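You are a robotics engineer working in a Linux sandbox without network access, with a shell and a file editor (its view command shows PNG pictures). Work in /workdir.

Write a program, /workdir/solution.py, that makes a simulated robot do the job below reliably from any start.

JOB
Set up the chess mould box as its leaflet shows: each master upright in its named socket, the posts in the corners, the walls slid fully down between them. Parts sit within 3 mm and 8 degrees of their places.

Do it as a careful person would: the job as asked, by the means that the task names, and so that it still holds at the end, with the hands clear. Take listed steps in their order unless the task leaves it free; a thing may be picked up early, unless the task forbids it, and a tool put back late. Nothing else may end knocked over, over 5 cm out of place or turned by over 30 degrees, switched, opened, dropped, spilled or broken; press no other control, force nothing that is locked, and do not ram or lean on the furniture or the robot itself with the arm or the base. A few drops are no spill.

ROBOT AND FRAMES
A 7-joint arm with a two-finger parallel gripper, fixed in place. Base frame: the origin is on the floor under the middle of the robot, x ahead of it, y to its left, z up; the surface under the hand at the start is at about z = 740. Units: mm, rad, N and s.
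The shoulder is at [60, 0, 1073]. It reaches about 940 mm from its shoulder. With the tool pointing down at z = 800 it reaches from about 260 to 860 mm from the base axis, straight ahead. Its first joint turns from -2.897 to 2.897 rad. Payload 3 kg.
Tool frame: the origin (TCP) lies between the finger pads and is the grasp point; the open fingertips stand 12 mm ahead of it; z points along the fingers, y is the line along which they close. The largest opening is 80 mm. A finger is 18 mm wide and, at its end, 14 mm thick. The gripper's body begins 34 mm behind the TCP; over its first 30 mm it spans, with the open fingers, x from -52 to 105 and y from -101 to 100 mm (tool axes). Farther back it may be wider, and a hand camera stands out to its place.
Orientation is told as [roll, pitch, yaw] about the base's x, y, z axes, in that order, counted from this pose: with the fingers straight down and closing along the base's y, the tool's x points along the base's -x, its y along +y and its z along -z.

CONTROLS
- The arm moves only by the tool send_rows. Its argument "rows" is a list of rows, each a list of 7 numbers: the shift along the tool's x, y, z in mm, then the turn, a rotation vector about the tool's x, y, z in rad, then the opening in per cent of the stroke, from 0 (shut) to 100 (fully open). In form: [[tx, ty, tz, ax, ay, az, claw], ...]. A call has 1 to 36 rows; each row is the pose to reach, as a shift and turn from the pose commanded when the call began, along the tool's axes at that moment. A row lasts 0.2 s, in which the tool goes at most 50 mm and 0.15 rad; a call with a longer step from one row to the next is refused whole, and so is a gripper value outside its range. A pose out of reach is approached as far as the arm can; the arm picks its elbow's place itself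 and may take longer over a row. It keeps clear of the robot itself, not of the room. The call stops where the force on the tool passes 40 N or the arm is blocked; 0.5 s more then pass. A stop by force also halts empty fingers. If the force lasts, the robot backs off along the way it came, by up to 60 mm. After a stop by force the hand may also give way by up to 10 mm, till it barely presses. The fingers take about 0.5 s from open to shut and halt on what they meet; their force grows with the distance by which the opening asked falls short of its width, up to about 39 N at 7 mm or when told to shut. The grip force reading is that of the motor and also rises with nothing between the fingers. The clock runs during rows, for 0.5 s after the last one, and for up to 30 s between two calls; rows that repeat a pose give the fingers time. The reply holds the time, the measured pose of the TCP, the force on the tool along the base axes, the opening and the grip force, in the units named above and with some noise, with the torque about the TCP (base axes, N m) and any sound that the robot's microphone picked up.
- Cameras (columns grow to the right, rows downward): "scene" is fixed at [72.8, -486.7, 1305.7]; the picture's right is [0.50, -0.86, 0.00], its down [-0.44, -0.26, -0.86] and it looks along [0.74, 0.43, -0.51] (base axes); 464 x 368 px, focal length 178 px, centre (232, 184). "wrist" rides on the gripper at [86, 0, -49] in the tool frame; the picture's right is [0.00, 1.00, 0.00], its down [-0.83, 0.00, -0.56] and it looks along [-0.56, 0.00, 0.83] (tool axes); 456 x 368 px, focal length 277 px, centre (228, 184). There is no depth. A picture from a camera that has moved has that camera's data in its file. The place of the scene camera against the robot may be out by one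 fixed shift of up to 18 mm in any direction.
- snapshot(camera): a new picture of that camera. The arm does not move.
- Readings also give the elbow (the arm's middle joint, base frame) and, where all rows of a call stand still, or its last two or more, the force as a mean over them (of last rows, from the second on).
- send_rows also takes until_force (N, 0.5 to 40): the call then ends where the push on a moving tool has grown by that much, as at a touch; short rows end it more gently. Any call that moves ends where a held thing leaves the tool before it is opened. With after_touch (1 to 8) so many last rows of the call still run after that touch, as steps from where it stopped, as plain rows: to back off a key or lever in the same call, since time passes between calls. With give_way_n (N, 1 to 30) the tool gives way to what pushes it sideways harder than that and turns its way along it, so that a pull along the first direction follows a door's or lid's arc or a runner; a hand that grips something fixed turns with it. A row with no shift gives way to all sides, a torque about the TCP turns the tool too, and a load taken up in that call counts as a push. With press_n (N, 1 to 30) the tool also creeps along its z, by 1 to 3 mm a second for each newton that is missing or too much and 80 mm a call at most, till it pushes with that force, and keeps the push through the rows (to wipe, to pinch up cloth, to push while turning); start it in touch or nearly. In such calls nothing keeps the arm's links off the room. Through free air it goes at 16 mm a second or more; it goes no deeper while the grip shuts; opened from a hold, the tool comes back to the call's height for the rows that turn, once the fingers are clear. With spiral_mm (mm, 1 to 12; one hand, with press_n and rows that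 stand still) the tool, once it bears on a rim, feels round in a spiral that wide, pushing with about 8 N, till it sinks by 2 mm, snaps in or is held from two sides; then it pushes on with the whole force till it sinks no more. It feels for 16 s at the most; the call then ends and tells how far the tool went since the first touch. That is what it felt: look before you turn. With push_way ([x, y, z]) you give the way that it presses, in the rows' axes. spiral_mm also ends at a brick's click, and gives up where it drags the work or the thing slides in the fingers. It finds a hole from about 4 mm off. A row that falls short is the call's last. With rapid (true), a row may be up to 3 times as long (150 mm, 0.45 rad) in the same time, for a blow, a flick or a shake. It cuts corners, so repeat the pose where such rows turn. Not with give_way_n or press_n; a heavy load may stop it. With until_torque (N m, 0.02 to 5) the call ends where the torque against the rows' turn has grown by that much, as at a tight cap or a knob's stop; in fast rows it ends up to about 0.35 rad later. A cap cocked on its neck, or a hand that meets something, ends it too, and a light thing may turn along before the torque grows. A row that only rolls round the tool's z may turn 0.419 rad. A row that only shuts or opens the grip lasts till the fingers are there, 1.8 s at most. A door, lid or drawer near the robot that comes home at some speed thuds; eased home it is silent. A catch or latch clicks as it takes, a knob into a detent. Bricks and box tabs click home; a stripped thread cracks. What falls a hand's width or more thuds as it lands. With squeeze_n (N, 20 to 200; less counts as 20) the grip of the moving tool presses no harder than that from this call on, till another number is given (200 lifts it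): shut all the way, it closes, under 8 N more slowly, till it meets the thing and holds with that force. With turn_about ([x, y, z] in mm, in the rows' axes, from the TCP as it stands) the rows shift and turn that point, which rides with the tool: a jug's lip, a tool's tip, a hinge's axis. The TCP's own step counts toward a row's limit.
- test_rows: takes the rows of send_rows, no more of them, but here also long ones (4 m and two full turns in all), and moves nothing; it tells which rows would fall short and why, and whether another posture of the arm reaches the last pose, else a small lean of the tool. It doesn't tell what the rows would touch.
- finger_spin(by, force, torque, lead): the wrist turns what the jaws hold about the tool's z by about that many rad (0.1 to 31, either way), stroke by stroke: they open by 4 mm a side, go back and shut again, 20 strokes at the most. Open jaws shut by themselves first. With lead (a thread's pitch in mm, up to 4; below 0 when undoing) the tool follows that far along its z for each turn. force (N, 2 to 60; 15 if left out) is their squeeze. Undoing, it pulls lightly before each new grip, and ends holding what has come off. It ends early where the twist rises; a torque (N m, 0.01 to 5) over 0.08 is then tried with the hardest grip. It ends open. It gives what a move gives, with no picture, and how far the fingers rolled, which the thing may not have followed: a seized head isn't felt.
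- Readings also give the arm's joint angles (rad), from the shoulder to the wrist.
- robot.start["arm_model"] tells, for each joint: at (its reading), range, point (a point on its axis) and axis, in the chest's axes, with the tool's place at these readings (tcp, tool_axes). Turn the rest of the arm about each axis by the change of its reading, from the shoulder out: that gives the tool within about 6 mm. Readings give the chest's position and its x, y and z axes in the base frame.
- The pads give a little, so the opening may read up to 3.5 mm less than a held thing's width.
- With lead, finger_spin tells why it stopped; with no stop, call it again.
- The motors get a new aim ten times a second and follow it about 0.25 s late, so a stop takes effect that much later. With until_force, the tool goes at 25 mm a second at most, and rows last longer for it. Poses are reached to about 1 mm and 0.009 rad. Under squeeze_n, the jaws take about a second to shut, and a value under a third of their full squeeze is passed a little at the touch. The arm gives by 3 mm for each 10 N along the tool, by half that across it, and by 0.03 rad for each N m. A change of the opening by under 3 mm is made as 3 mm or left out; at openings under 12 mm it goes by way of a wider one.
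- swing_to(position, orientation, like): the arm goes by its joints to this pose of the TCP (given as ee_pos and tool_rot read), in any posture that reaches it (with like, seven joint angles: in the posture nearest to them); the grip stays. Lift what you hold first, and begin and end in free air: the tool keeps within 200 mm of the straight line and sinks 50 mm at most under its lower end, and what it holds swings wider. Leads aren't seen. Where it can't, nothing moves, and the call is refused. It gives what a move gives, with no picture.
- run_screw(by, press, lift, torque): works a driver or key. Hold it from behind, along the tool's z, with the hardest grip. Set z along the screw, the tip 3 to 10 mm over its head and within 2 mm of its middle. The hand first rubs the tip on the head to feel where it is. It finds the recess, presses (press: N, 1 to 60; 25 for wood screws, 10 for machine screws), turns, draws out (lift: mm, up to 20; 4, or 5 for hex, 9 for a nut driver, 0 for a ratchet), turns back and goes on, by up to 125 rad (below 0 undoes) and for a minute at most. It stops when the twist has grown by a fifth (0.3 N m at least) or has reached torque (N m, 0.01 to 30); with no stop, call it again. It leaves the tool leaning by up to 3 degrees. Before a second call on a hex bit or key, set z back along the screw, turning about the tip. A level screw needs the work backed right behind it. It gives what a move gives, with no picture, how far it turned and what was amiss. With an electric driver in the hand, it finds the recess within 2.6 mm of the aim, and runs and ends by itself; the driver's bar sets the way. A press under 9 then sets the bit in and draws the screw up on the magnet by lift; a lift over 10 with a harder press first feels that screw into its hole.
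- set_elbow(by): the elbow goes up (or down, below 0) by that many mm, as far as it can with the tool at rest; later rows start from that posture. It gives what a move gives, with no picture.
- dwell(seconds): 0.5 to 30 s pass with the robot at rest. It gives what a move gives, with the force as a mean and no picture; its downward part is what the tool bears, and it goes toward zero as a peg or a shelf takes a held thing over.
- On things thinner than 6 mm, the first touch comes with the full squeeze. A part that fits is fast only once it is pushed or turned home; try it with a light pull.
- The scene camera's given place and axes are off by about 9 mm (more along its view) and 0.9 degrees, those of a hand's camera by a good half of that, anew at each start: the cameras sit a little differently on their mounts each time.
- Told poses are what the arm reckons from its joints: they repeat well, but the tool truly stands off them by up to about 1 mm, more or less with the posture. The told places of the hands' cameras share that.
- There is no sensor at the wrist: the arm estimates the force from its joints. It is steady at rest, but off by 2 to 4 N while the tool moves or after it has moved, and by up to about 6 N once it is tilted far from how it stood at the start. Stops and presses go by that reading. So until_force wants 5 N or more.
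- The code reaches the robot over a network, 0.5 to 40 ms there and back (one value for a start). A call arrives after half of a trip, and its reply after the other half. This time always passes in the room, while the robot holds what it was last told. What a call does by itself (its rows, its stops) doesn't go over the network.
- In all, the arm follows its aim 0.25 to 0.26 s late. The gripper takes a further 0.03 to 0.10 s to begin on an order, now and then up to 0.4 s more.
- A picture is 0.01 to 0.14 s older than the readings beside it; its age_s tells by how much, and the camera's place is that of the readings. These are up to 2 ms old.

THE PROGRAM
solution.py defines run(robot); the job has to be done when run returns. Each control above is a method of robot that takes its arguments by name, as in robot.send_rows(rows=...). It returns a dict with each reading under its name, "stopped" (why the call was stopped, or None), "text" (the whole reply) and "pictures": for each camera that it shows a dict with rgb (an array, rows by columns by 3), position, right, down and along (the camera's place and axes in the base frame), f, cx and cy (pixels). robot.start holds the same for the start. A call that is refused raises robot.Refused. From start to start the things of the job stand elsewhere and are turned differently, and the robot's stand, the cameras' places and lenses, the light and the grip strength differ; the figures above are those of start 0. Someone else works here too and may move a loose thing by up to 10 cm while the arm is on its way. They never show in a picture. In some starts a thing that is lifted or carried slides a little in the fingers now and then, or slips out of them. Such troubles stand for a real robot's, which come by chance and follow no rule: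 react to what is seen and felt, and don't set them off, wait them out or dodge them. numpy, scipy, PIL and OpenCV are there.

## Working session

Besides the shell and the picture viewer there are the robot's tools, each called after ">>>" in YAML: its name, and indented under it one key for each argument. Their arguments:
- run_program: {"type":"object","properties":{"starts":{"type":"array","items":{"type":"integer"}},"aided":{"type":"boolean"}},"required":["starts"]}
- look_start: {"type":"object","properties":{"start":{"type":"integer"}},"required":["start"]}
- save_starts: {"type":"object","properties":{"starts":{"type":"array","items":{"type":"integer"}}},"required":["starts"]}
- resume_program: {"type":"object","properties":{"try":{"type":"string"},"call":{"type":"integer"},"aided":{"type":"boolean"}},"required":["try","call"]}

Start 0 reads:
time_s: 0.0
ee_pos: [438.4, 197.4, 1040.5]
tool_rot: [-0.002, 0.0, 0.002]
contact_force: [0.0, 0.0, 0.0]
ft_torque: [0.0, 0.0, 0.0]
opening: 79.9
gripper_force: 0.0
joint angles: [0.478, -0.328, 0.003, 2.505, 0.0, 0.965, 0.48]
elbow: [39.1, -10.9, 1399.1]
chest position: [0.2, 0.1, 1072.8]
chest axes: [[1.0, 0.0004, 0.0], [-0.0004, 1.0, 0.0], [0.0, 0.0, 1.0]]
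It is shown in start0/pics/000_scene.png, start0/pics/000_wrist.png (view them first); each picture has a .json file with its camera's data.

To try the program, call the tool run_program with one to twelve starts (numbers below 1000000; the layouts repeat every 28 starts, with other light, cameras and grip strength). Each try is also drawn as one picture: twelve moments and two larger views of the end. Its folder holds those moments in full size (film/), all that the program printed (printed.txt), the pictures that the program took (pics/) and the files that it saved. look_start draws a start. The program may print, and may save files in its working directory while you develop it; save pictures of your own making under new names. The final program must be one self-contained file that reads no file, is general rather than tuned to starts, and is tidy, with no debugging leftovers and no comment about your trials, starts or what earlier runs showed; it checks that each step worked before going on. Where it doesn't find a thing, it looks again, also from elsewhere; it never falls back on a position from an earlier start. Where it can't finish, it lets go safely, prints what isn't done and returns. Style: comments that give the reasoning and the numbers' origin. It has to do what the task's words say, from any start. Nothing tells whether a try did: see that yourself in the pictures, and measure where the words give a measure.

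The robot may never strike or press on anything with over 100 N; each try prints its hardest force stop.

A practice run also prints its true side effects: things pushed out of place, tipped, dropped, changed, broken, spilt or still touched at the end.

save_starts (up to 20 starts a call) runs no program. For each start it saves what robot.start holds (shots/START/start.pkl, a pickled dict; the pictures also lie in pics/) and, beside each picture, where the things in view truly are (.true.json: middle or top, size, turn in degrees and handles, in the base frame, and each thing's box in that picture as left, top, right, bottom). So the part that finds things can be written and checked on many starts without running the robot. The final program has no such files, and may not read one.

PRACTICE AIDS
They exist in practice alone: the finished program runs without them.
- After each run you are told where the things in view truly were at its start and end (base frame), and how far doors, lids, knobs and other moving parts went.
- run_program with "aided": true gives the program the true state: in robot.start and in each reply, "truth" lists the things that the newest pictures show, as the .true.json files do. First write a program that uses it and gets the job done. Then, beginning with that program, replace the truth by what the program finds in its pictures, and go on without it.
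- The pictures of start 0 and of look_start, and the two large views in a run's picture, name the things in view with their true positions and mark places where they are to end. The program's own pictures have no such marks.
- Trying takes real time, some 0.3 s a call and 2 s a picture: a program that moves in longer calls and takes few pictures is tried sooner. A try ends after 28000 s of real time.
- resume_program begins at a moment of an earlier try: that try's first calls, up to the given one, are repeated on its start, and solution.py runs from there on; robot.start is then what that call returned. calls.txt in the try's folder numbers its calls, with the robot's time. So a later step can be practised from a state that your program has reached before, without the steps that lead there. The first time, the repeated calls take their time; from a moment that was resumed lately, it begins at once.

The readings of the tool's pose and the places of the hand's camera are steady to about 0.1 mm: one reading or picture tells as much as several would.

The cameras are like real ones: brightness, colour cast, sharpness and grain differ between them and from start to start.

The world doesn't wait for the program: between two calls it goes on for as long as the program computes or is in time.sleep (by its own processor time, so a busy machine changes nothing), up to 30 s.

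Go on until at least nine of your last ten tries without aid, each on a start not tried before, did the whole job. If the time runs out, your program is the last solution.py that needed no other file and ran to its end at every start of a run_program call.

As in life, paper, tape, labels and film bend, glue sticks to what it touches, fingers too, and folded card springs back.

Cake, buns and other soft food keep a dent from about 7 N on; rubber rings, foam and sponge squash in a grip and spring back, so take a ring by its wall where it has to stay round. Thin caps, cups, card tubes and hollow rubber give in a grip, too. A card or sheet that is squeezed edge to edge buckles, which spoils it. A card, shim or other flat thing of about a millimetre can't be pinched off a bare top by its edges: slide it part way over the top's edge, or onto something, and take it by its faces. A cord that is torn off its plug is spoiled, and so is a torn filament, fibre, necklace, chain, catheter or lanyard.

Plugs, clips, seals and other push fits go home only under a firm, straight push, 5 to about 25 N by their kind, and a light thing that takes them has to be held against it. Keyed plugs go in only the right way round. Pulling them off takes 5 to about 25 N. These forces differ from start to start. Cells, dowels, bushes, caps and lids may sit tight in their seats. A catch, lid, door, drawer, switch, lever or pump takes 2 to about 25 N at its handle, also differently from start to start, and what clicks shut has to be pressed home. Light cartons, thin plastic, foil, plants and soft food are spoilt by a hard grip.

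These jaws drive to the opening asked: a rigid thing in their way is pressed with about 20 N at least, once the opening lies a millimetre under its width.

```bash
cd /workdir && ls -laR . | head -50 && cat start0/pics/*.json; nproc; free -g; python3 -V
```

```text
.:
total 16
drwxr-xr-x  4 agent agent 4096 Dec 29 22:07 .
drwxr-xr-x 22 root  root  4096 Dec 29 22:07 ..
drwxr-xr-x  2 agent agent 4096 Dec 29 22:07 pics
drwxr-xr-x  3 agent agent 4096 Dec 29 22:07 start0

./pics:
total 8
drwxr-xr-x 2 agent agent 4096 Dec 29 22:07 .
drwxr-xr-x 4 agent agent 4096 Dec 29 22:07 ..

./start0:
total 12
drwxr-xr-x 3 agent agent 4096 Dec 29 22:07 .
drwxr-xr-x 4 agent agent 4096 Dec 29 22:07 ..
drwxr-xr-x 2 agent agent 4096 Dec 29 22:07 pics

./start0/pics:
total 576
drwxr-xr-x 2 agent agent   4096 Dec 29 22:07 .
drwxr-xr-x 3 agent agent   4096 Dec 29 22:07 ..
-rw-r--r-- 1 agent agent    196 Jan  1  1970 000_scene.json
-rw-r--r-- 1 agent agent 308980 Jan  1  1970 000_scene.png
-rw-r--r-- 1 agent agent    195 Jan  1  1970 000_wrist.json
-rw-r--r-- 1 agent agent 258650 Jan  1  1970 000_wrist.png
{"position": [72.8, -486.7, 1305.7], "right": [0.5024, -0.8647, 0.0], "down": [-0.4425, -0.2571, -0.8591], "along": [0.7428, 0.4316, -0.5118], "f": 178.3, "cx": 232.0, "cy": 184.0, "age_s": 0.095}{"position": [352.0, 197.2, 1090.1], "right": [-0.0004, 1.0, -0.0003], "down": [0.8263, 0.0005, 0.5632], "along": [0.5632, -0.0001, -0.8264], "f": 277.1, "cx": 228.0, "cy": 184.0, "age_s": 0.095}2
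               total        used        free      shared  buff/cache   available
Mem:               3           0           3           0           0           3
Swap:              0           0           0
Python 3.13.15
```

View /workdir/start0/pics/000_scene.png

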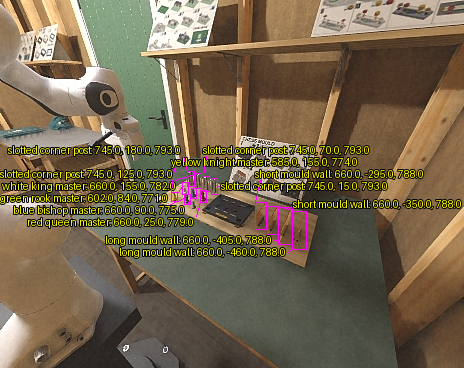

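View /workdir/start0/pics/000_wrist.png

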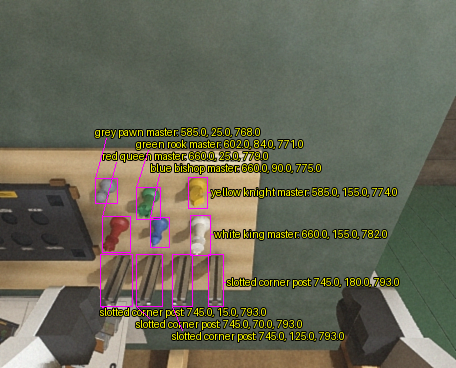

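>>> save_starts:
  starts: [0,1,2,3,4,5,6,7,8,9,10,11,12,13,14,15,16,17,18,19]

```text
shots/0: start.pkl, pics/000_scene.true.json, pics/000_wrist.true.json
shots/1: start.pkl, pics/000_scene.true.json, pics/000_wrist.true.json
shots/2: start.pkl, pics/000_scene.true.json, pics/000_wrist.true.json
shots/3: start.pkl, pics/000_scene.true.json, pics/000_wrist.true.json
shots/4: start.pkl, pics/000_scene.true.json, pics/000_wrist.true.json
shots/5: start.pkl, pics/000_scene.true.json, pics/000_wrist.true.json
shots/6: start.pkl, pics/000_scene.true.json, pics/000_wrist.true.json
shots/7: start.pkl, pics/000_scene.true.json, pics/000_wrist.true.json
shots/8: start.pkl, pics/000_scene.true.json, pics/000_wrist.true.json
shots/9: start.pkl, pics/000_scene.true.json, pics/000_wrist.true.json
shots/10: start.pkl, pics/000_scene.true.json, pics/000_wrist.true.json
shots/11: start.pkl, pics/000_scene.true.json, pics/000_wrist.true.json
shots/12: start.pkl, pics/000_scene.true.json, pics/000_wrist.true.json
shots/13: start.pkl, pics/000_scene.true.json, pics/000_wrist.true.json
shots/14: start.pkl, pics/000_scene.true.json, pics/000_wrist.true.json
shots/15: start.pkl, pics/000_scene.true.json, pics/000_wrist.true.json
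shots/16: start.pkl, pics/000_scene.true.json, pics/000_wrist.true.json
shots/17: start.pkl, pics/000_scene.true.json, pics/000_wrist.true.json
shots/18: start.pkl, pics/000_scene.true.json, pics/000_wrist.true.json
shots/19: start.pkl, pics/000_scene.true.json, pics/000_wrist.true.json
```

>>> look_start:
  start: 1

```text
time_s: 0.0
ee_pos: [125.5, 387.5, 1028.1]
tool_rot: [0.002, 0.0, 0.0]
contact_force: [0.0, 0.0, 0.0]
ft_torque: [0.0, 0.0, 0.0]
opening: 80.0
gripper_force: 0.1
joint angles: [1.375, -0.422, 0.028, 2.625, 0.014, 0.937, 1.393]
elbow: [47.1, -53.1, 1395.0]
chest position: [0.0, -0.1, 1073.1]
chest axes: [[1.0, 0.0, 0.0], [0.0, 1.0, 0.0], [0.0, 0.0, 1.0]]
pictures: runs/002_start1/pics/000_scene.png, runs/002_start1/pics/000_wrist.png
```

```bash
cd /workdir && cat shots/0/pics/000_scene.true.json; echo; cat shots/0/pics/000_wrist.true.json; echo; python3 -c "
import pickle
d=pickle.load(open('shots/0/start.pkl','rb'))
for k,v in d.items():
    if k!='pictures': print(k, v)
print(d['pictures'].keys())
print({k:(v if k!='rgb' else v.shape) for k,v in d['pictures']['wrist'].items()})
"; ls shots/0/pics
```

```text
{"time_s": 0.0, "things": [{"name": "blue bishop master", "centre": [660.0, 90.0, 775.0], "size": [27.0, 27.0, 53.0], "yaw": -90.0, "tilt": 0, "foot_top_z": [749.0, 802.0], "box": [191, 188, 196, 198]}, {"name": "white king master", "centre": [660.0, 155.0, 782.0], "size": [32.0, 32.0, 67.0], "yaw": -90.0, "tilt": 0, "foot_top_z": [749.0, 816.0], "box": [182, 182, 188, 194]}, {"name": "red queen master", "centre": [660.0, 25.0, 779.0], "size": [30.0, 30.0, 60.0], "yaw": -90.0, "tilt": 0, "foot_top_z": [749.0, 809.0], "box": [200, 190, 206, 202]}, {"name": "green rook master", "centre": [602.0, 84.0, 771.0], "size": [26.0, 26.0, 45.0], "yaw":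 21.0, "tilt": 0, "foot_top_z": [749.0, 794.0], "box": [184, 194, 190, 204]}, {"name": "grey pawn master", "centre": [585.0, 25.0, 768.0], "size": [23.0, 23.0, 39.0], "yaw": -90.0, "tilt": 0, "foot_top_z": [749.0, 788.0]}, {"name": "yellow knight master", "centre": [585.0, 155.0, 774.0], "size": [28.0, 28.0, 50.0], "yaw": -90.0, "tilt": 0, "foot_top_z": [749.0, 799.0], "box": [171, 192, 177, 201]}, {"name": "slotted corner post", "centre": [745.0, 15.0, 793.0], "size": [20.0, 20.0, 88.0], "yaw": -90.0, "tilt": 0, "foot_top_z": [749.0, 837.0], "box": [211, 178, 217, 194]}, {"name": "slotted corner post", "centre": [745.0, 70.0, 793.0], "size": [20.0, 20.0, 88.0], "yaw": -90.0, "tilt": 0, "foot_top_z": [749.0, 837.0], "box": [203, 176, 209, 191]}, {"name": "slotted corner post", "centre": [745.0, 125.0, 793.0], "size": [20.0, 20.0, 88.0], "yaw": -90.0, "tilt": 0, "foot_top_z": [749.0, 837.0], "box": [195, 173, 201, 188]}, {"name": "slotted corner post", "centre": [745.0, 180.0, 793.0], "size": [20.0, 20.0, 88.0], "yaw": -90.0, "tilt": 0, "foot_top_z": [749.0, 837.0], "box": [187, 171, 194, 186]}, {"name": "long mould wall", "centre": [660.0, -460.0, 788.0], "size": [153.0, 5.0, 78.0], "yaw": 0.0, "tilt": 0, "foot_top_z": [749.0, 827.0], "box": [292, 211, 306, 249]}, {"name": "long mould wall", "centre": [660.0, -405.0, 788.0], "size": [153.0, 5.0, 78.0], "yaw": 0.0, "tilt": 0, "foot_top_z": [749.0, 827.0], "box": [278, 207, 292, 244]}, {"name": "short mould wall", "centre": [660.0, -350.0, 788.0], "size": [101.0, 5.0, 78.0], "yaw": 0.0, "tilt": 0, "foot_top_z": [749.0, 827.0], "box": [267, 206, 278, 234]}, {"name": "short mould wall", "centre": [660.0, -295.0, 788.0], "size": [101.0, 5.0, 78.0], "yaw": 0.0, "tilt": 0, "foot_top_z": [749.0, 827.0], "box": [255, 202, 266, 229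]}]}
{"time_s": 0.0, "things": [{"name": "blue bishop master", "centre": [660.0, 90.0, 775.0], "size": [27.0, 27.0, 53.0], "yaw": -90.0, "tilt": 0, "foot_top_z": [749.0, 802.0], "box": [150, 217, 169, 247]}, {"name": "white king master", "centre": [660.0, 155.0, 782.0], "size": [32.0, 32.0, 67.0], "yaw": -90.0, "tilt": 0, "foot_top_z": [749.0, 816.0], "box": [190, 215, 210, 255]}, {"name": "red queen master", "centre": [660.0, 25.0, 779.0], "size": [30.0, 30.0, 60.0], "yaw": -90.0, "tilt": 0, "foot_top_z": [749.0, 809.0], "box": [102, 216, 130, 252]}, {"name": "green rook master", "centre": [602.0, 84.0, 771.0], "size": [26.0, 26.0, 45.0], "yaw": 21.0, "tilt": 0, "foot_top_z": [749.0, 794.0], "box": [136, 187, 160, 219]}, {"name": "grey pawn master", "centre": [585.0, 25.0, 768.0], "size": [23.0, 23.0, 39.0], "yaw": -90.0, "tilt": 0, "foot_top_z": [749.0, 788.0], "box": [95, 178, 117, 203]}, {"name": "yellow knight master", "centre": [585.0, 155.0, 774.0], "size": [28.0, 28.0, 50.0], "yaw": -90.0, "tilt": 0, "foot_top_z": [749.0, 799.0], "box": [188, 177, 207, 208]}, {"name": "slotted corner post", "centre": [745.0, 15.0, 793.0], "size": [20.0, 20.0, 88.0], "yaw": -90.0, "tilt": 0, "foot_top_z": [749.0, 837.0], "box": [100, 254, 132, 306]}, {"name": "slotted corner post", "centre": [745.0, 70.0, 793.0], "size": [20.0, 20.0, 88.0], "yaw": -90.0, "tilt": 0, "foot_top_z": [749.0, 837.0], "box": [136, 254, 162, 306]}, {"name": "slotted corner post", "centre": [745.0, 125.0, 793.0], "size": [20.0, 20.0, 88.0], "yaw": -90.0, "tilt": 0, "foot_top_z": [749.0, 837.0], "box": [172, 254, 192, 306]}, {"name": "slotted corner post", "centre": [745.0, 180.0, 793.0], "size": [20.0, 20.0, 88.0], "yaw": -90.0, "tilt": 0, "foot_top_z": [749.0, 837.0], "box": [208, 254, 223, 306]}, {"name":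 "long mould wall", "centre": [660.0, -460.0, 788.0], "size": [153.0, 5.0, 78.0], "yaw": 0.0, "tilt": 0, "foot_top_z": [749.0, 827.0]}, {"name": "long mould wall", "centre": [660.0, -405.0, 788.0], "size": [153.0, 5.0, 78.0], "yaw": 0.0, "tilt": 0, "foot_top_z": [749.0, 827.0]}, {"name": "short mould wall", "centre": [660.0, -350.0, 788.0], "size": [101.0, 5.0, 78.0], "yaw": 0.0, "tilt": 0, "foot_top_z": [749.0, 827.0]}, {"name": "short mould wall", "centre": [660.0, -295.0, 788.0], "size": [101.0, 5.0, 78.0], "yaw": 0.0, "tilt": 0, "foot_top_z": [749.0, 827.0]}]}
stopped None
text time_s: 0.0
ee_pos: [438.4, 197.4, 1040.5]
tool_rot: [-0.002, 0.0, 0.002]
contact_force: [0.0, 0.0, 0.0]
ft_torque: [0.0, 0.0, 0.0]
opening: 79.9
gripper_force: 0.0
joint angles: [0.478, -0.328, 0.003, 2.505, 0.0, 0.965, 0.48]
elbow: [39.1, -10.9, 1399.1]
chest position: [0.2, 0.1, 1072.8]
chest axes: [[1.0, 0.0004, 0.0], [-0.0004, 1.0, 0.0], [0.0, 0.0, 1.0]]
time_s 0.0
ee_pos [438.4, 197.4, 1040.5]
tool_rot [-0.002, 0.0, 0.002]
contact_force [0.0, 0.0, 0.0]
ft_torque [0.0, 0.0, 0.0]
opening 79.9
gripper_force 0.0
joint angles [0.478, -0.328, 0.003, 2.505, 0.0, 0.965, 0.48]
elbow [39.1, -10.9, 1399.1]
chest position [0.2, 0.1, 1072.8]
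chest axes [[1.0, 0.0004, 0.0], [-0.0004, 1.0, 0.0], [0.0, 0.0, 1.0]]
arm_model {'at': [0.4777, -0.32812, 0.00297, 2.50507, 0.0, 0.96517, 0.47962], 'range': [[-2.86234, 2.86234], [-1.72788, 1.72788], [-2.86234, 2.86234], [0.10472, 3.03687], [-2.86234, 2.86234], [-0.57596, 3.12414], [-3.64774, 2.07694]], 'point': [[60.0, 0.0, 0.0], [60.0, 0.0, 0.0], [-30.4, -46.8, 299.1], [38.8, -10.7, 325.7], [360.4, 156.8, 174.7], [360.4, 156.8, 174.7], [438.4, 197.4, 67.7]], 'axis': [[0.0, 0.0, 1.0], [-0.4598, 0.888, 0.0], [-0.2861, -0.1481, 0.9467], [-0.4623, 0.8867, -0.001], [0.729, 0.3794, -0.5698], [-0.4623, 0.8867, -0.001], [0.0, -0.0011, -1.0]], 'slides': [False, False, False, False, False, False, False], 'tcp': [438.4, 197.2, -32.3], 'tool_axes': [[-1.0, -0.0009, 0.0], [-0.0009, 1.0, -0.0011], [0.0, -0.0011, -1.0]]}
dict_keys(['scene', 'wrist'])
{'position': array([ 352. ,  197.2, 1090.1]), 'right': array([-4.e-04,  1.e+00, -3.e-04]), 'down': array([8.263e-01, 5.000e-04, 5.632e-01]), 'along': array([ 5.632e-01, -1.000e-04, -8.264e-01]), 'f': 277.1, 'cx': 228.0, 'cy': 184.0, 'age_s': 0.095, 'rgb': (368, 456, 3)}
000_scene.json
000_scene.png
000_scene.true.json
000_wrist.json
000_wrist.png
000_wrist.true.json
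```

View /workdir/runs/002_start1/pics/000_scene.png

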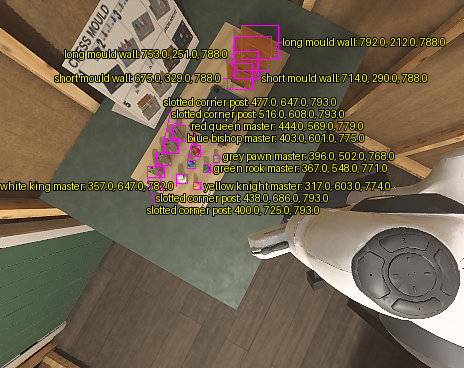

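View /workdir/runs/002_start1/pics/000_wrist.png

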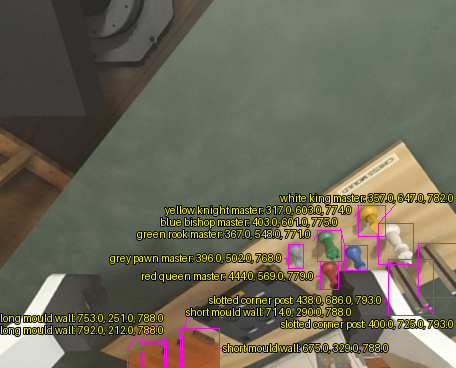

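>>> save_starts:
  starts: [20,21,22,23,24,25,26,27]

```text
shots/20: start.pkl, pics/000_scene.true.json, pics/000_wrist.true.json
shots/21: start.pkl, pics/000_scene.true.json, pics/000_wrist.true.json
shots/22: start.pkl, pics/000_scene.true.json, pics/000_wrist.true.json
shots/23: start.pkl, pics/000_scene.true.json, pics/000_wrist.true.json
shots/24: start.pkl, pics/000_scene.true.json, pics/000_wrist.true.json
shots/25: start.pkl, pics/000_scene.true.json, pics/000_wrist.true.json
shots/26: start.pkl, pics/000_scene.true.json, pics/000_wrist.true.json
shots/27: start.pkl, pics/000_scene.true.json, pics/000_wrist.true.json
```

```bash
cd /workdir && mkdir -p v && cat > summ.py <<'E'
import pickle, json, numpy as np
from PIL import Image
for s in range(28):
    d=pickle.load(open(f'shots/{s}/start.pkl','rb'))
    th={}
    for c in ['scene','wrist']:
        for t in json.load(open(f'shots/{s}/pics/000_{c}.true.json'))['things']:
            th[(t['name'],tuple(t['centre']))]=t
    sc=d['pictures']['scene']
    print('==',s,d['ee_pos'],d['tool_rot'],'cam',sc['position'],sc['f'],sc['rgb'].shape,d['pictures']['wrist']['f'],d['pictures']['wrist']['rgb'].shape)
    for k in sorted(th):
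        t=th[k]; print('   ',t['name'],t['centre'],t['size'],t['yaw'],t['tilt'],t['foot_top_z'])
for c in ['scene','wrist']:
  for k in range(3):
    ims=[pickle.load(open(f'shots/{s}/start.pkl','rb'))['pictures'][c]['rgb'] for s in range(k*12,min(28,k*12+12))]
    W=Image.new('RGB',(470*4,370*3))
    for i,im in enumerate(ims): W.paste(Image.fromarray(im),(470*(i%4),370*(i//4)))
    W.save(f'v/{c}{k}.png')
E
python3 summ.py > summ.txt; grep == summ.txt; sed -n 1,120p summ.txt
```

```text
== 0 [438.4, 197.4, 1040.5] [-0.002, 0.0, 0.002] cam [  72.8 -486.7 1305.7] 178.3 (368, 464, 3) 277.1 (368, 456, 3)
== 1 [125.5, 387.5, 1028.1] [0.002, 0.0, 0.0] cam [ 223.   499.1 1450.9] 184.3 (368, 464, 3) 277.1 (368, 456, 3)
== 2 [450.0, 202.7, 1049.6] [0.0, 0.0, 0.0] cam [  72.3  500.2 1300.2] 219.6 (368, 464, 3) 277.1 (368, 456, 3)
== 3 [402.8, 256.3, 1097.4] [0.0, 0.0, 0.0] cam [ 228.8 -630.8 1459.1] 200.4 (368, 464, 3) 277.1 (368, 456, 3)
== 4 [432.2, 208.0, 1094.7] [0.0, 0.0, 0.0] cam [ 235.2 -487.1 1458. ] 174.3 (368, 464, 3) 277.1 (368, 456, 3)
== 5 [393.6, -286.3, 1082.6] [0.002, 0.0, 0.001] cam [ 397.1 -491.7 1452. ] 195.6 (368, 464, 3) 277.1 (368, 456, 3)
== 6 [422.2, -270.7, 1018.0] [0.002, 0.0, 0.002] cam [  69.8  627.3 1314.8] 234.5 (368, 464, 3) 277.1 (368, 456, 3)
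== 7 [297.6, -228.2, 1043.4] [-0.002, -0.002, 0.0] cam [ 409.5 -638.2 1454.7] 231.8 (368, 464, 3) 277.1 (368, 456, 3)
== 8 [495.2, -47.2, 1005.2] [0.002, -0.002, -0.001] cam [  71.6 -641.6 1301.3] 183.3 (368, 464, 3) 277.1 (368, 456, 3)
== 9 [219.6, 390.7, 1018.9] [0.0, 0.0, 0.0] cam [  71.6  637.6 1303.5] 235.1 (368, 464, 3) 277.1 (368, 456, 3)
== 10 [388.5, -40.7, 1072.8] [0.0, 0.0, 0.0] cam [  61.2  636.9 1455.9] 177.2 (368, 464, 3) 277.1 (368, 456, 3)
== 11 [225.1, 432.9, 1046.1] [0.0, 0.0, 0.0] cam [ 402.  -474.4 1464.4] 239.3 (368, 464, 3) 277.1 (368, 456, 3)
== 12 [547.1, -44.5, 1082.7] [0.0, 0.0, 0.0] cam [ 231.9 -474.2 1309.5] 178.4 (368, 464, 3) 277.1 (368, 456, 3)
== 13 [236.0, 505.3, 997.3] [0.0, -0.002, 0.002] cam [ 406.9 -477.1 1462.2] 213.4 (368, 464, 3) 277.1 (368, 456, 3)
== 14 [392.4, 375.2, 993.9] [0.0, 0.0, 0.0] cam [  70.  -484.9 1303.6] 232.4 (368, 464, 3) 277.1 (368, 456, 3)
== 15 [387.1, 136.4, 1060.9] [0.0, 0.0, 0.0] cam [ 241.2  640.5 1461.2] 180.7 (368, 464, 3) 277.1 (368, 456, 3)
== 16 [406.8, 267.1, 1007.8] [0.0, 0.0, 0.0] cam [  65.8  633.7 1300.7] 200.6 (368, 464, 3) 277.1 (368, 456, 3)
== 17 [444.1, -65.8, 1038.5] [0.0, 0.002, -0.002] cam [ 243.5 -636.2 1307.1] 201.0 (368, 464, 3) 277.1 (368, 456, 3)
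== 18 [-16.1, 531.3, 990.4] [0.0, 0.0, 0.0] cam [  57.3  493.6 1452.2] 201.9 (368, 464, 3) 277.1 (368, 456, 3)
== 19 [415.6, 56.8, 1081.9] [0.0, 0.0, 0.0] cam [  56.6  632.3 1457.1] 223.7 (368, 464, 3) 277.1 (368, 456, 3)
== 20 [416.6, 4.2, 1027.3] [0.0, 0.0, 0.0] cam [ 405.1 -486.7 1454.2] 230.4 (368, 464, 3) 277.1 (368, 456, 3)
== 21 [480.6, -48.2, 1049.7] [0.0, 0.0, -0.004] cam [ 416.4 -484.2 1300.7] 200.7 (368, 464, 3) 277.1 (368, 456, 3)
== 22 [172.7, 363.3, 1045.3] [-0.002, 0.002, 0.0] cam [ 221.1 -473.8 1465.3] 225.2 (368, 464, 3) 277.1 (368, 456, 3)
== 23 [415.6, -216.5, 1061.9] [0.0, 0.0, 0.0] cam [ 228.7 -625.4 1305.2] 171.6 (368, 464, 3) 277.1 (368, 456, 3)
== 24 [351.6, -339.1, 1023.5] [0.0, 0.0, 0.002] cam [ 410.3 -483.6 1297.6] 192.4 (368, 464, 3) 277.1 (368, 456, 3)
== 25 [446.4, -214.5, 1030.7] [0.0, 0.0, 0.0] cam [  71.4 -644.5 1300.1] 205.3 (368, 464, 3) 277.1 (368, 456, 3)
== 26 [389.3, 119.4, 1007.3] [-0.003, 0.0, 0.002] cam [  65.6 -482.6 1461.4] 228.5 (368, 464, 3) 277.1 (368, 456, 3)
== 27 [389.9, 128.6, 1057.9] [0.0, 0.0, 0.0] cam [  61.   631.7 1459.4] 196.4 (368, 464, 3) 277.1 (368, 456, 3)
== 0 [438.4, 197.4, 1040.5] [-0.002, 0.0, 0.002] cam [  72.8 -486.7 1305.7] 178.3 (368, 464, 3) 277.1 (368, 456, 3)
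    blue bishop master [660.0, 90.0, 775.0] [27.0, 27.0, 53.0] -90.0 0 [749.0, 802.0]
    green rook master [602.0, 84.0, 771.0] [26.0, 26.0, 45.0] 21.0 0 [749.0, 794.0]
    grey pawn master [585.0, 25.0, 768.0] [23.0, 23.0, 39.0] -90.0 0 [749.0, 788.0]
    long mould wall [660.0, -460.0, 788.0] [153.0, 5.0, 78.0] 0.0 0 [749.0, 827.0]
    long mould wall [660.0, -405.0, 788.0] [153.0, 5.0, 78.0] 0.0 0 [749.0, 827.0]
    red queen master [660.0, 25.0, 779.0] [30.0, 30.0, 60.0] -90.0 0 [749.0, 809.0]
    short mould wall [660.0, -350.0, 788.0] [101.0, 5.0, 78.0] 0.0 0 [749.0, 827.0]
    short mould wall [660.0, -295.0, 788.0] [101.0, 5.0, 78.0] 0.0 0 [749.0, 827.0]
    slotted corner post [745.0, 15.0, 793.0] [20.0, 20.0, 88.0] -90.0 0 [749.0, 837.0]
    slotted corner post [745.0, 70.0, 793.0] [20.0, 20.0, 88.0] -90.0 0 [749.0, 837.0]
    slotted corner post [745.0, 125.0, 793.0] [20.0, 20.0, 88.0] -90.0 0 [749.0, 837.0]
    slotted corner post [745.0, 180.0, 793.0] [20.0, 20.0, 88.0] -90.0 0 [749.0, 837.0]
    white king master [660.0, 155.0, 782.0] [32.0, 32.0, 67.0] -90.0 0 [749.0, 816.0]
    yellow knight master [585.0, 155.0, 774.0] [28.0, 28.0, 50.0] -90.0 0 [749.0, 799.0]
== 1 [125.5, 387.5, 1028.1] [0.002, 0.0, 0.0] cam [ 223.   499.1 1450.9] 184.3 (368, 464, 3) 277.1 (368, 456, 3)
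    blue bishop master [403.0, 601.0, 775.0] [27.0, 27.0, 53.0] -45.0 0 [749.0, 802.0]
    green rook master [367.0, 548.0, 771.0] [26.0, 26.0, 45.0] -178.0 0 [749.0, 794.0]
    grey pawn master [396.0, 502.0, 768.0] [23.0, 23.0, 39.0] -45.0 0 [749.0, 788.0]
    long mould wall [753.0, 251.0, 788.0] [153.0, 5.0, 78.0] 45.0 0 [749.0, 827.0]
    long mould wall [792.0, 212.0, 788.0] [153.0, 5.0, 78.0] 45.0 0 [749.0, 827.0]
    red queen master [444.0, 569.0, 779.0] [30.0, 30.0, 60.0] 22.0 0 [749.0, 809.0]
    short mould wall [675.0, 329.0, 788.0] [101.0, 5.0, 78.0] 45.0 0 [749.0, 827.0]
    short mould wall [714.0, 290.0, 788.0] [101.0, 5.0, 78.0] 45.0 0 [749.0, 827.0]
    slotted corner post [400.0, 725.0, 793.0] [20.0, 20.0, 88.0] -45.0 0 [749.0, 837.0]
    slotted corner post [438.0, 686.0, 793.0] [20.0, 20.0, 88.0] -45.0 0 [749.0, 837.0]
    slotted corner post [477.0, 647.0, 793.0] [20.0, 20.0, 88.0] -45.0 0 [749.0, 837.0]
    slotted corner post [516.0, 608.0, 793.0] [20.0, 20.0, 88.0] -45.0 0 [749.0, 837.0]
    white king master [357.0, 647.0, 782.0] [32.0, 32.0, 67.0] -45.0 0 [749.0, 816.0]
    yellow knight master [317.0, 603.0, 774.0] [28.0, 28.0, 50.0] 57.0 0 [749.0, 799.0]
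== 2 [450.0, 202.7, 1049.6] [0.0, 0.0, 0.0] cam [  72.3  500.2 1300.2] 219.6 (368, 464, 3) 277.1 (368, 456, 3)
    blue bishop master [474.0, 530.0, 775.0] [27.0, 27.0, 53.0] -45.0 0 [749.0, 802.0]
    chess mould parts board [651.0, 389.0, 750.0] [760.0, 310.0, 21.0] -45.0 0 [740.0, 761.0]
    green rook master [421.0, 477.0, 771.0] [26.0, 26.0, 45.0] -45.0 0 [749.0, 794.0]
    grey pawn master [442.0, 435.0, 768.0] [23.0, 23.0, 39.0] -175.0 0 [749.0, 788.0]
    long mould wall [824.0, 180.0, 788.0] [153.0, 5.0, 78.0] 45.0 0 [749.0, 827.0]
    long mould wall [863.0, 141.0, 788.0] [153.0, 5.0, 78.0] 45.0 0 [749.0, 827.0]
    mould base [633.0, 371.0, 757.0] [204.0, 152.0, 16.0] -45.0 0 [749.0, 765.0]
    red queen master [520.0, 484.0, 779.0] [30.0, 30.0, 60.0] -45.0 0 [749.0, 809.0]
    short mould wall [746.0, 258.0, 788.0] [101.0, 5.0, 78.0] 45.0 0 [749.0, 827.0]
    short mould wall [785.0, 219.0, 788.0] [101.0, 5.0, 78.0] 45.0 0 [749.0, 827.0]
    slotted corner post [470.0, 654.0, 793.0] [20.0, 20.0, 88.0] -45.0 0 [749.0, 837.0]
    slotted corner post [509.0, 615.0, 793.0] [20.0, 20.0, 88.0] -45.0 0 [749.0, 837.0]
    slotted corner post [548.0, 576.0, 793.0] [20.0, 20.0, 88.0] -45.0 0 [749.0, 837.0]
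    slotted corner post [587.0, 537.0, 793.0] [20.0, 20.0, 88.0] -45.0 0 [749.0, 837.0]
    white king master [428.0, 576.0, 782.0] [32.0, 32.0, 67.0] -45.0 0 [749.0, 816.0]
    yellow knight master [375.0, 523.0, 774.0] [28.0, 28.0, 50.0] -45.0 0 [749.0, 799.0]
== 3 [402.8, 256.3, 1097.4] [0.0, 0.0, 0.0] cam [ 228.8 -630.8 1459.1] 200.4 (368, 464, 3) 277.1 (368, 456, 3)
    blue bishop master [660.0, -10.0, 775.0] [27.0, 27.0, 53.0] -90.0 0 [749.0, 802.0]
    green rook master [585.0, -10.0, 771.0] [26.0, 26.0, 45.0] -90.0 0 [749.0, 794.0]
    grey pawn master [585.0, -75.0, 768.0] [23.0, 23.0, 39.0] -90.0 0 [749.0, 788.0]
    long mould wall [660.0, -560.0, 788.0] [153.0, 5.0, 78.0] 0.0 0 [749.0, 827.0]
    long mould wall [660.0, -505.0, 788.0] [153.0, 5.0, 78.0] 0.0 0 [749.0, 827.0]
    red queen master [660.0, -75.0, 779.0] [30.0, 30.0, 60.0] -90.0 0 [749.0, 809.0]
    short mould wall [660.0, -450.0, 788.0] [101.0, 5.0, 78.0] 0.0 0 [749.0, 827.0]
    short mould wall [660.0, -395.0, 788.0] [101.0, 5.0, 78.0] 0.0 0 [749.0, 827.0]
    slotted corner post [745.0, -85.0, 793.0] [20.0, 20.0, 88.0] -90.0 0 [749.0, 837.0]
    slotted corner post [745.0, -30.0, 793.0] [20.0, 20.0, 88.0] -90.0 0 [749.0, 837.0]
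    slotted corner post [745.0, 25.0, 793.0] [20.0, 20.0, 88.0] -90.0 0 [749.0, 837.0]
    slotted corner post [745.0, 80.0, 793.0] [20.0, 20.0, 88.0] -90.0 0 [749.0, 837.0]
    white king master [662.0, 36.0, 782.0] [32.0, 32.0, 67.0] -90.0 0 [749.0, 816.0]
    yellow knight master [599.0, 50.0, 774.0] [28.0, 28.0, 50.0] -45.0 0 [749.0, 799.0]
== 4 [432.2, 208.0, 1094.7] [0.0, 0.0, 0.0] cam [ 235.2 -487.1 1458. ] 174.3 (368, 464, 3) 277.1 (368, 456, 3)
    blue bishop master [660.0, -60.0, 775.0] [27.0, 27.0, 53.0] -90.0 0 [749.0, 802.0]
    green rook master [585.0, -60.0, 771.0] [26.0, 26.0, 45.0] -90.0 0 [749.0, 794.0]
    grey pawn master [604.0, -113.0, 768.0] [23.0, 23.0, 39.0] 115.0 0 [749.0, 788.0]
    long mould wall [660.0, -610.0, 788.0] [153.0, 5.0, 78.0] 0.0 0 [749.0, 827.0]
    long mould wall [660.0, -555.0, 788.0] [153.0, 5.0, 78.0] 0.0 0 [749.0, 827.0]
    red queen master [660.0, -125.0, 779.0] [30.0, 30.0, 60.0] -90.0 0 [749.0, 809.0]
    short mould wall [660.0, -500.0, 788.0] [101.0, 5.0, 78.0] 0.0 0 [749.0, 827.0]
    short mould wall [660.0, -445.0, 788.0] [101.0, 5.0, 78.0] 0.0 0 [749.0, 827.0]
    slotted corner post [745.0, -135.0, 793.0] [20.0, 20.0, 88.0] -90.0 0 [749.0, 837.0]
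    slotted corner post [745.0, -80.0, 793.0] [20.0, 20.0, 88.0] -90.0 0 [749.0, 837.0]
    slotted corner post [745.0, -25.0, 793.0] [20.0, 20.0, 88.0] -90.0 0 [749.0, 837.0]
    slotted corner post [745.0, 30.0, 793.0] [20.0, 20.0, 88.0] -90.0 0 [749.0, 837.0]
    white king master [660.0, 5.0, 782.0] [32.0, 32.0, 67.0] -90.0 0 [749.0, 816.0]
    yellow knight master [585.0, 5.0, 774.0] [28.0, 28.0, 50.0] -90.0 0 [749.0, 799.0]
== 5 [393.6, -286.3, 1082.6] [0.002, 0.0, 0.001] cam [ 397.1 -491.7 1452. ] 195.6 (368, 464, 3) 277.1 (368, 456, 3)
    blue bishop master [660.0, 90.0, 775.0] [27.0, 27.0, 53.0] -90.0 0 [749.0, 802.0]
    green rook master [585.0, 90.0, 771.0] [26.0, 26.0, 45.0] -90.0 0 [749.0, 794.0]
    grey pawn master [589.0, 8.0, 768.0] [23.0, 23.0, 39.0] 11.0 0 [749.0, 788.0]
    long mould wall [660.0, -460.0, 788.0] [153.0, 5.0, 78.0] 0.0 0 [749.0, 827.0]
    long mould wall [660.0, -405.0, 788.0] [153.0, 5.0, 78.0] 0.0 0 [749.0, 827.0]
    mould base [660.0, -135.0, 757.0] [204.0, 152.0, 16.0] -90.0 0 [749.0, 765.0]
    red queen master [660.0, 25.0, 779.0] [30.0, 30.0, 60.0] -90.0 0 [749.0, 809.0]
    short mould wall [660.0, -350.0, 788.0] [101.0, 5.0, 78.0] 0.0 0 [749.0, 827.0]
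    short mould wall [660.0, -295.0, 788.0] [101.0, 5.0, 78.0] 0.0 0 [749.0, 827.0]
    slotted corner post [745.0, 15.0, 793.0] [20.0, 20.0, 88.0] -90.0 0 [749.0, 837.0]
    slotted corner post [745.0, 70.0, 793.0] [20.0, 20.0, 88.0] -90.0 0 [749.0, 837.0]
    slotted corner post [745.0, 125.0, 793.0] [20.0, 20.0, 88.0] -90.0 0 [749.0, 837.0]
    slotted corner post [745.0, 180.0, 793.0] [20.0, 20.0, 88.0] -90.0 0 [749.0, 837.0]
    white king master [660.0, 155.0, 782.0] [32.0, 32.0, 67.0] -90.0 0 [749.0, 816.0]
    yellow knight master [585.0, 155.0, 774.0] [28.0, 28.0, 50.0] -90.0 0 [749.0, 799.0]
== 6 [422.2, -270.7, 1018.0] [0.002, 0.0, 0.002] cam [  69.8  627.3 1314.8] 234.5 (368, 464, 3) 277.1 (368, 456, 3)
    blue bishop master [672.0, -28.0, 775.0] [27.0, 27.0, 53.0] 2.0 0 [749.0, 802.0]
    chess mould parts board [685.0, -235.0, 750.0] [760.0, 310.0, 21.0] -90.0 0 [740.0, 761.0]
    green rook master [585.0, -10.0, 771.0] [26.0, 26.0, 45.0] -90.0 0 [749.0, 794.0]
    grey pawn master [585.0, -75.0, 768.0] [23.0, 23.0, 39.0] -90.0 0 [749.0, 788.0]
    long mould wall [660.0, -560.0, 788.0] [153.0, 5.0, 78.0] 0.0 0 [749.0, 827.0]
    long mould wall [660.0, -505.0, 788.0] [153.0, 5.0, 78.0] 0.0 0 [749.0, 827.0]
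    mould base [660.0, -235.0, 757.0] [204.0, 152.0, 16.0] -90.0 0 [749.0, 765.0]
    red queen master [679.0, -82.0, 779.0] [30.0, 30.0, 60.0] 100.0 0 [749.0, 809.0]
    short mould wall [660.0, -450.0, 788.0] [101.0, 5.0, 78.0] 0.0 0 [749.0, 827.0]
    short mould wall [660.0, -395.0, 788.0] [101.0, 5.0, 78.0] 0.0 0 [749.0, 827.0]
    slotted corner post [745.0, -85.0, 793.0] [20.0, 20.0, 88.0] -90.0 0 [749.0, 837.0]
    slotted corner post [745.0, -30.0, 793.0] [20.0, 20.0, 88.0] -90.0 0 [749.0, 837.0]
    slotted corner post [745.0, 25.0, 793.0] [20.0, 20.0, 88.0] -90.0 0 [749.0, 837.0]
    slotted corner post [745.0, 80.0, 793.0] [20.0, 20.0, 88.0] -90.0 0 [749.0, 837.0]
    white king master [660.0, 55.0, 782.0] [32.0, 32.0, 67.0] -90.0 0 [749.0, 816.0]
    yellow knight master [601.0, 43.0, 774.0] [28.0, 28.0, 50.0] 42.0 0 [749.0, 799.0]
== 7 [297.6, -228.2, 1043.4] [-0.002, -0.002, 0.0] cam [ 409.5 -638.2 1454.7] 231.8 (368, 464, 3) 277.1 (368, 456, 3)
    blue bishop master [660.0, -60.0, 775.0] [27.0, 27.0, 53.0] -90.0 0 [749.0, 802.0]
    green rook master [585.0, -60.0, 771.0] [26.0, 26.0, 45.0] -90.0 0 [749.0, 794.0]
    grey pawn master [600.0, -130.0, 768.0] [23.0, 23.0, 39.0] 147.0 0 [749.0, 788.0]
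    long mould wall [660.0, -610.0, 788.0] [153.0, 5.0, 78.0] 0.0 0 [749.0, 827.0]
    long mould wall [660.0, -555.0, 788.0] [153.0, 5.0, 78.0] 0.0 0 [749.0, 827.0]
    red queen master [675.0, -138.0, 779.0] [30.0, 30.0, 60.0] 2.0 0 [749.0, 809.0]
    short mould wall [660.0, -500.0, 788.0] [101.0, 5.0, 78.0] 0.0 0 [749.0, 827.0]
    short mould wall [660.0, -445.0, 788.0] [101.0, 5.0, 78.0] 0.0 0 [749.0, 827.0]
    slotted corner post [745.0, -135.0, 793.0] [20.0, 20.0, 88.0] -90.0 0 [749.0, 837.0]
```

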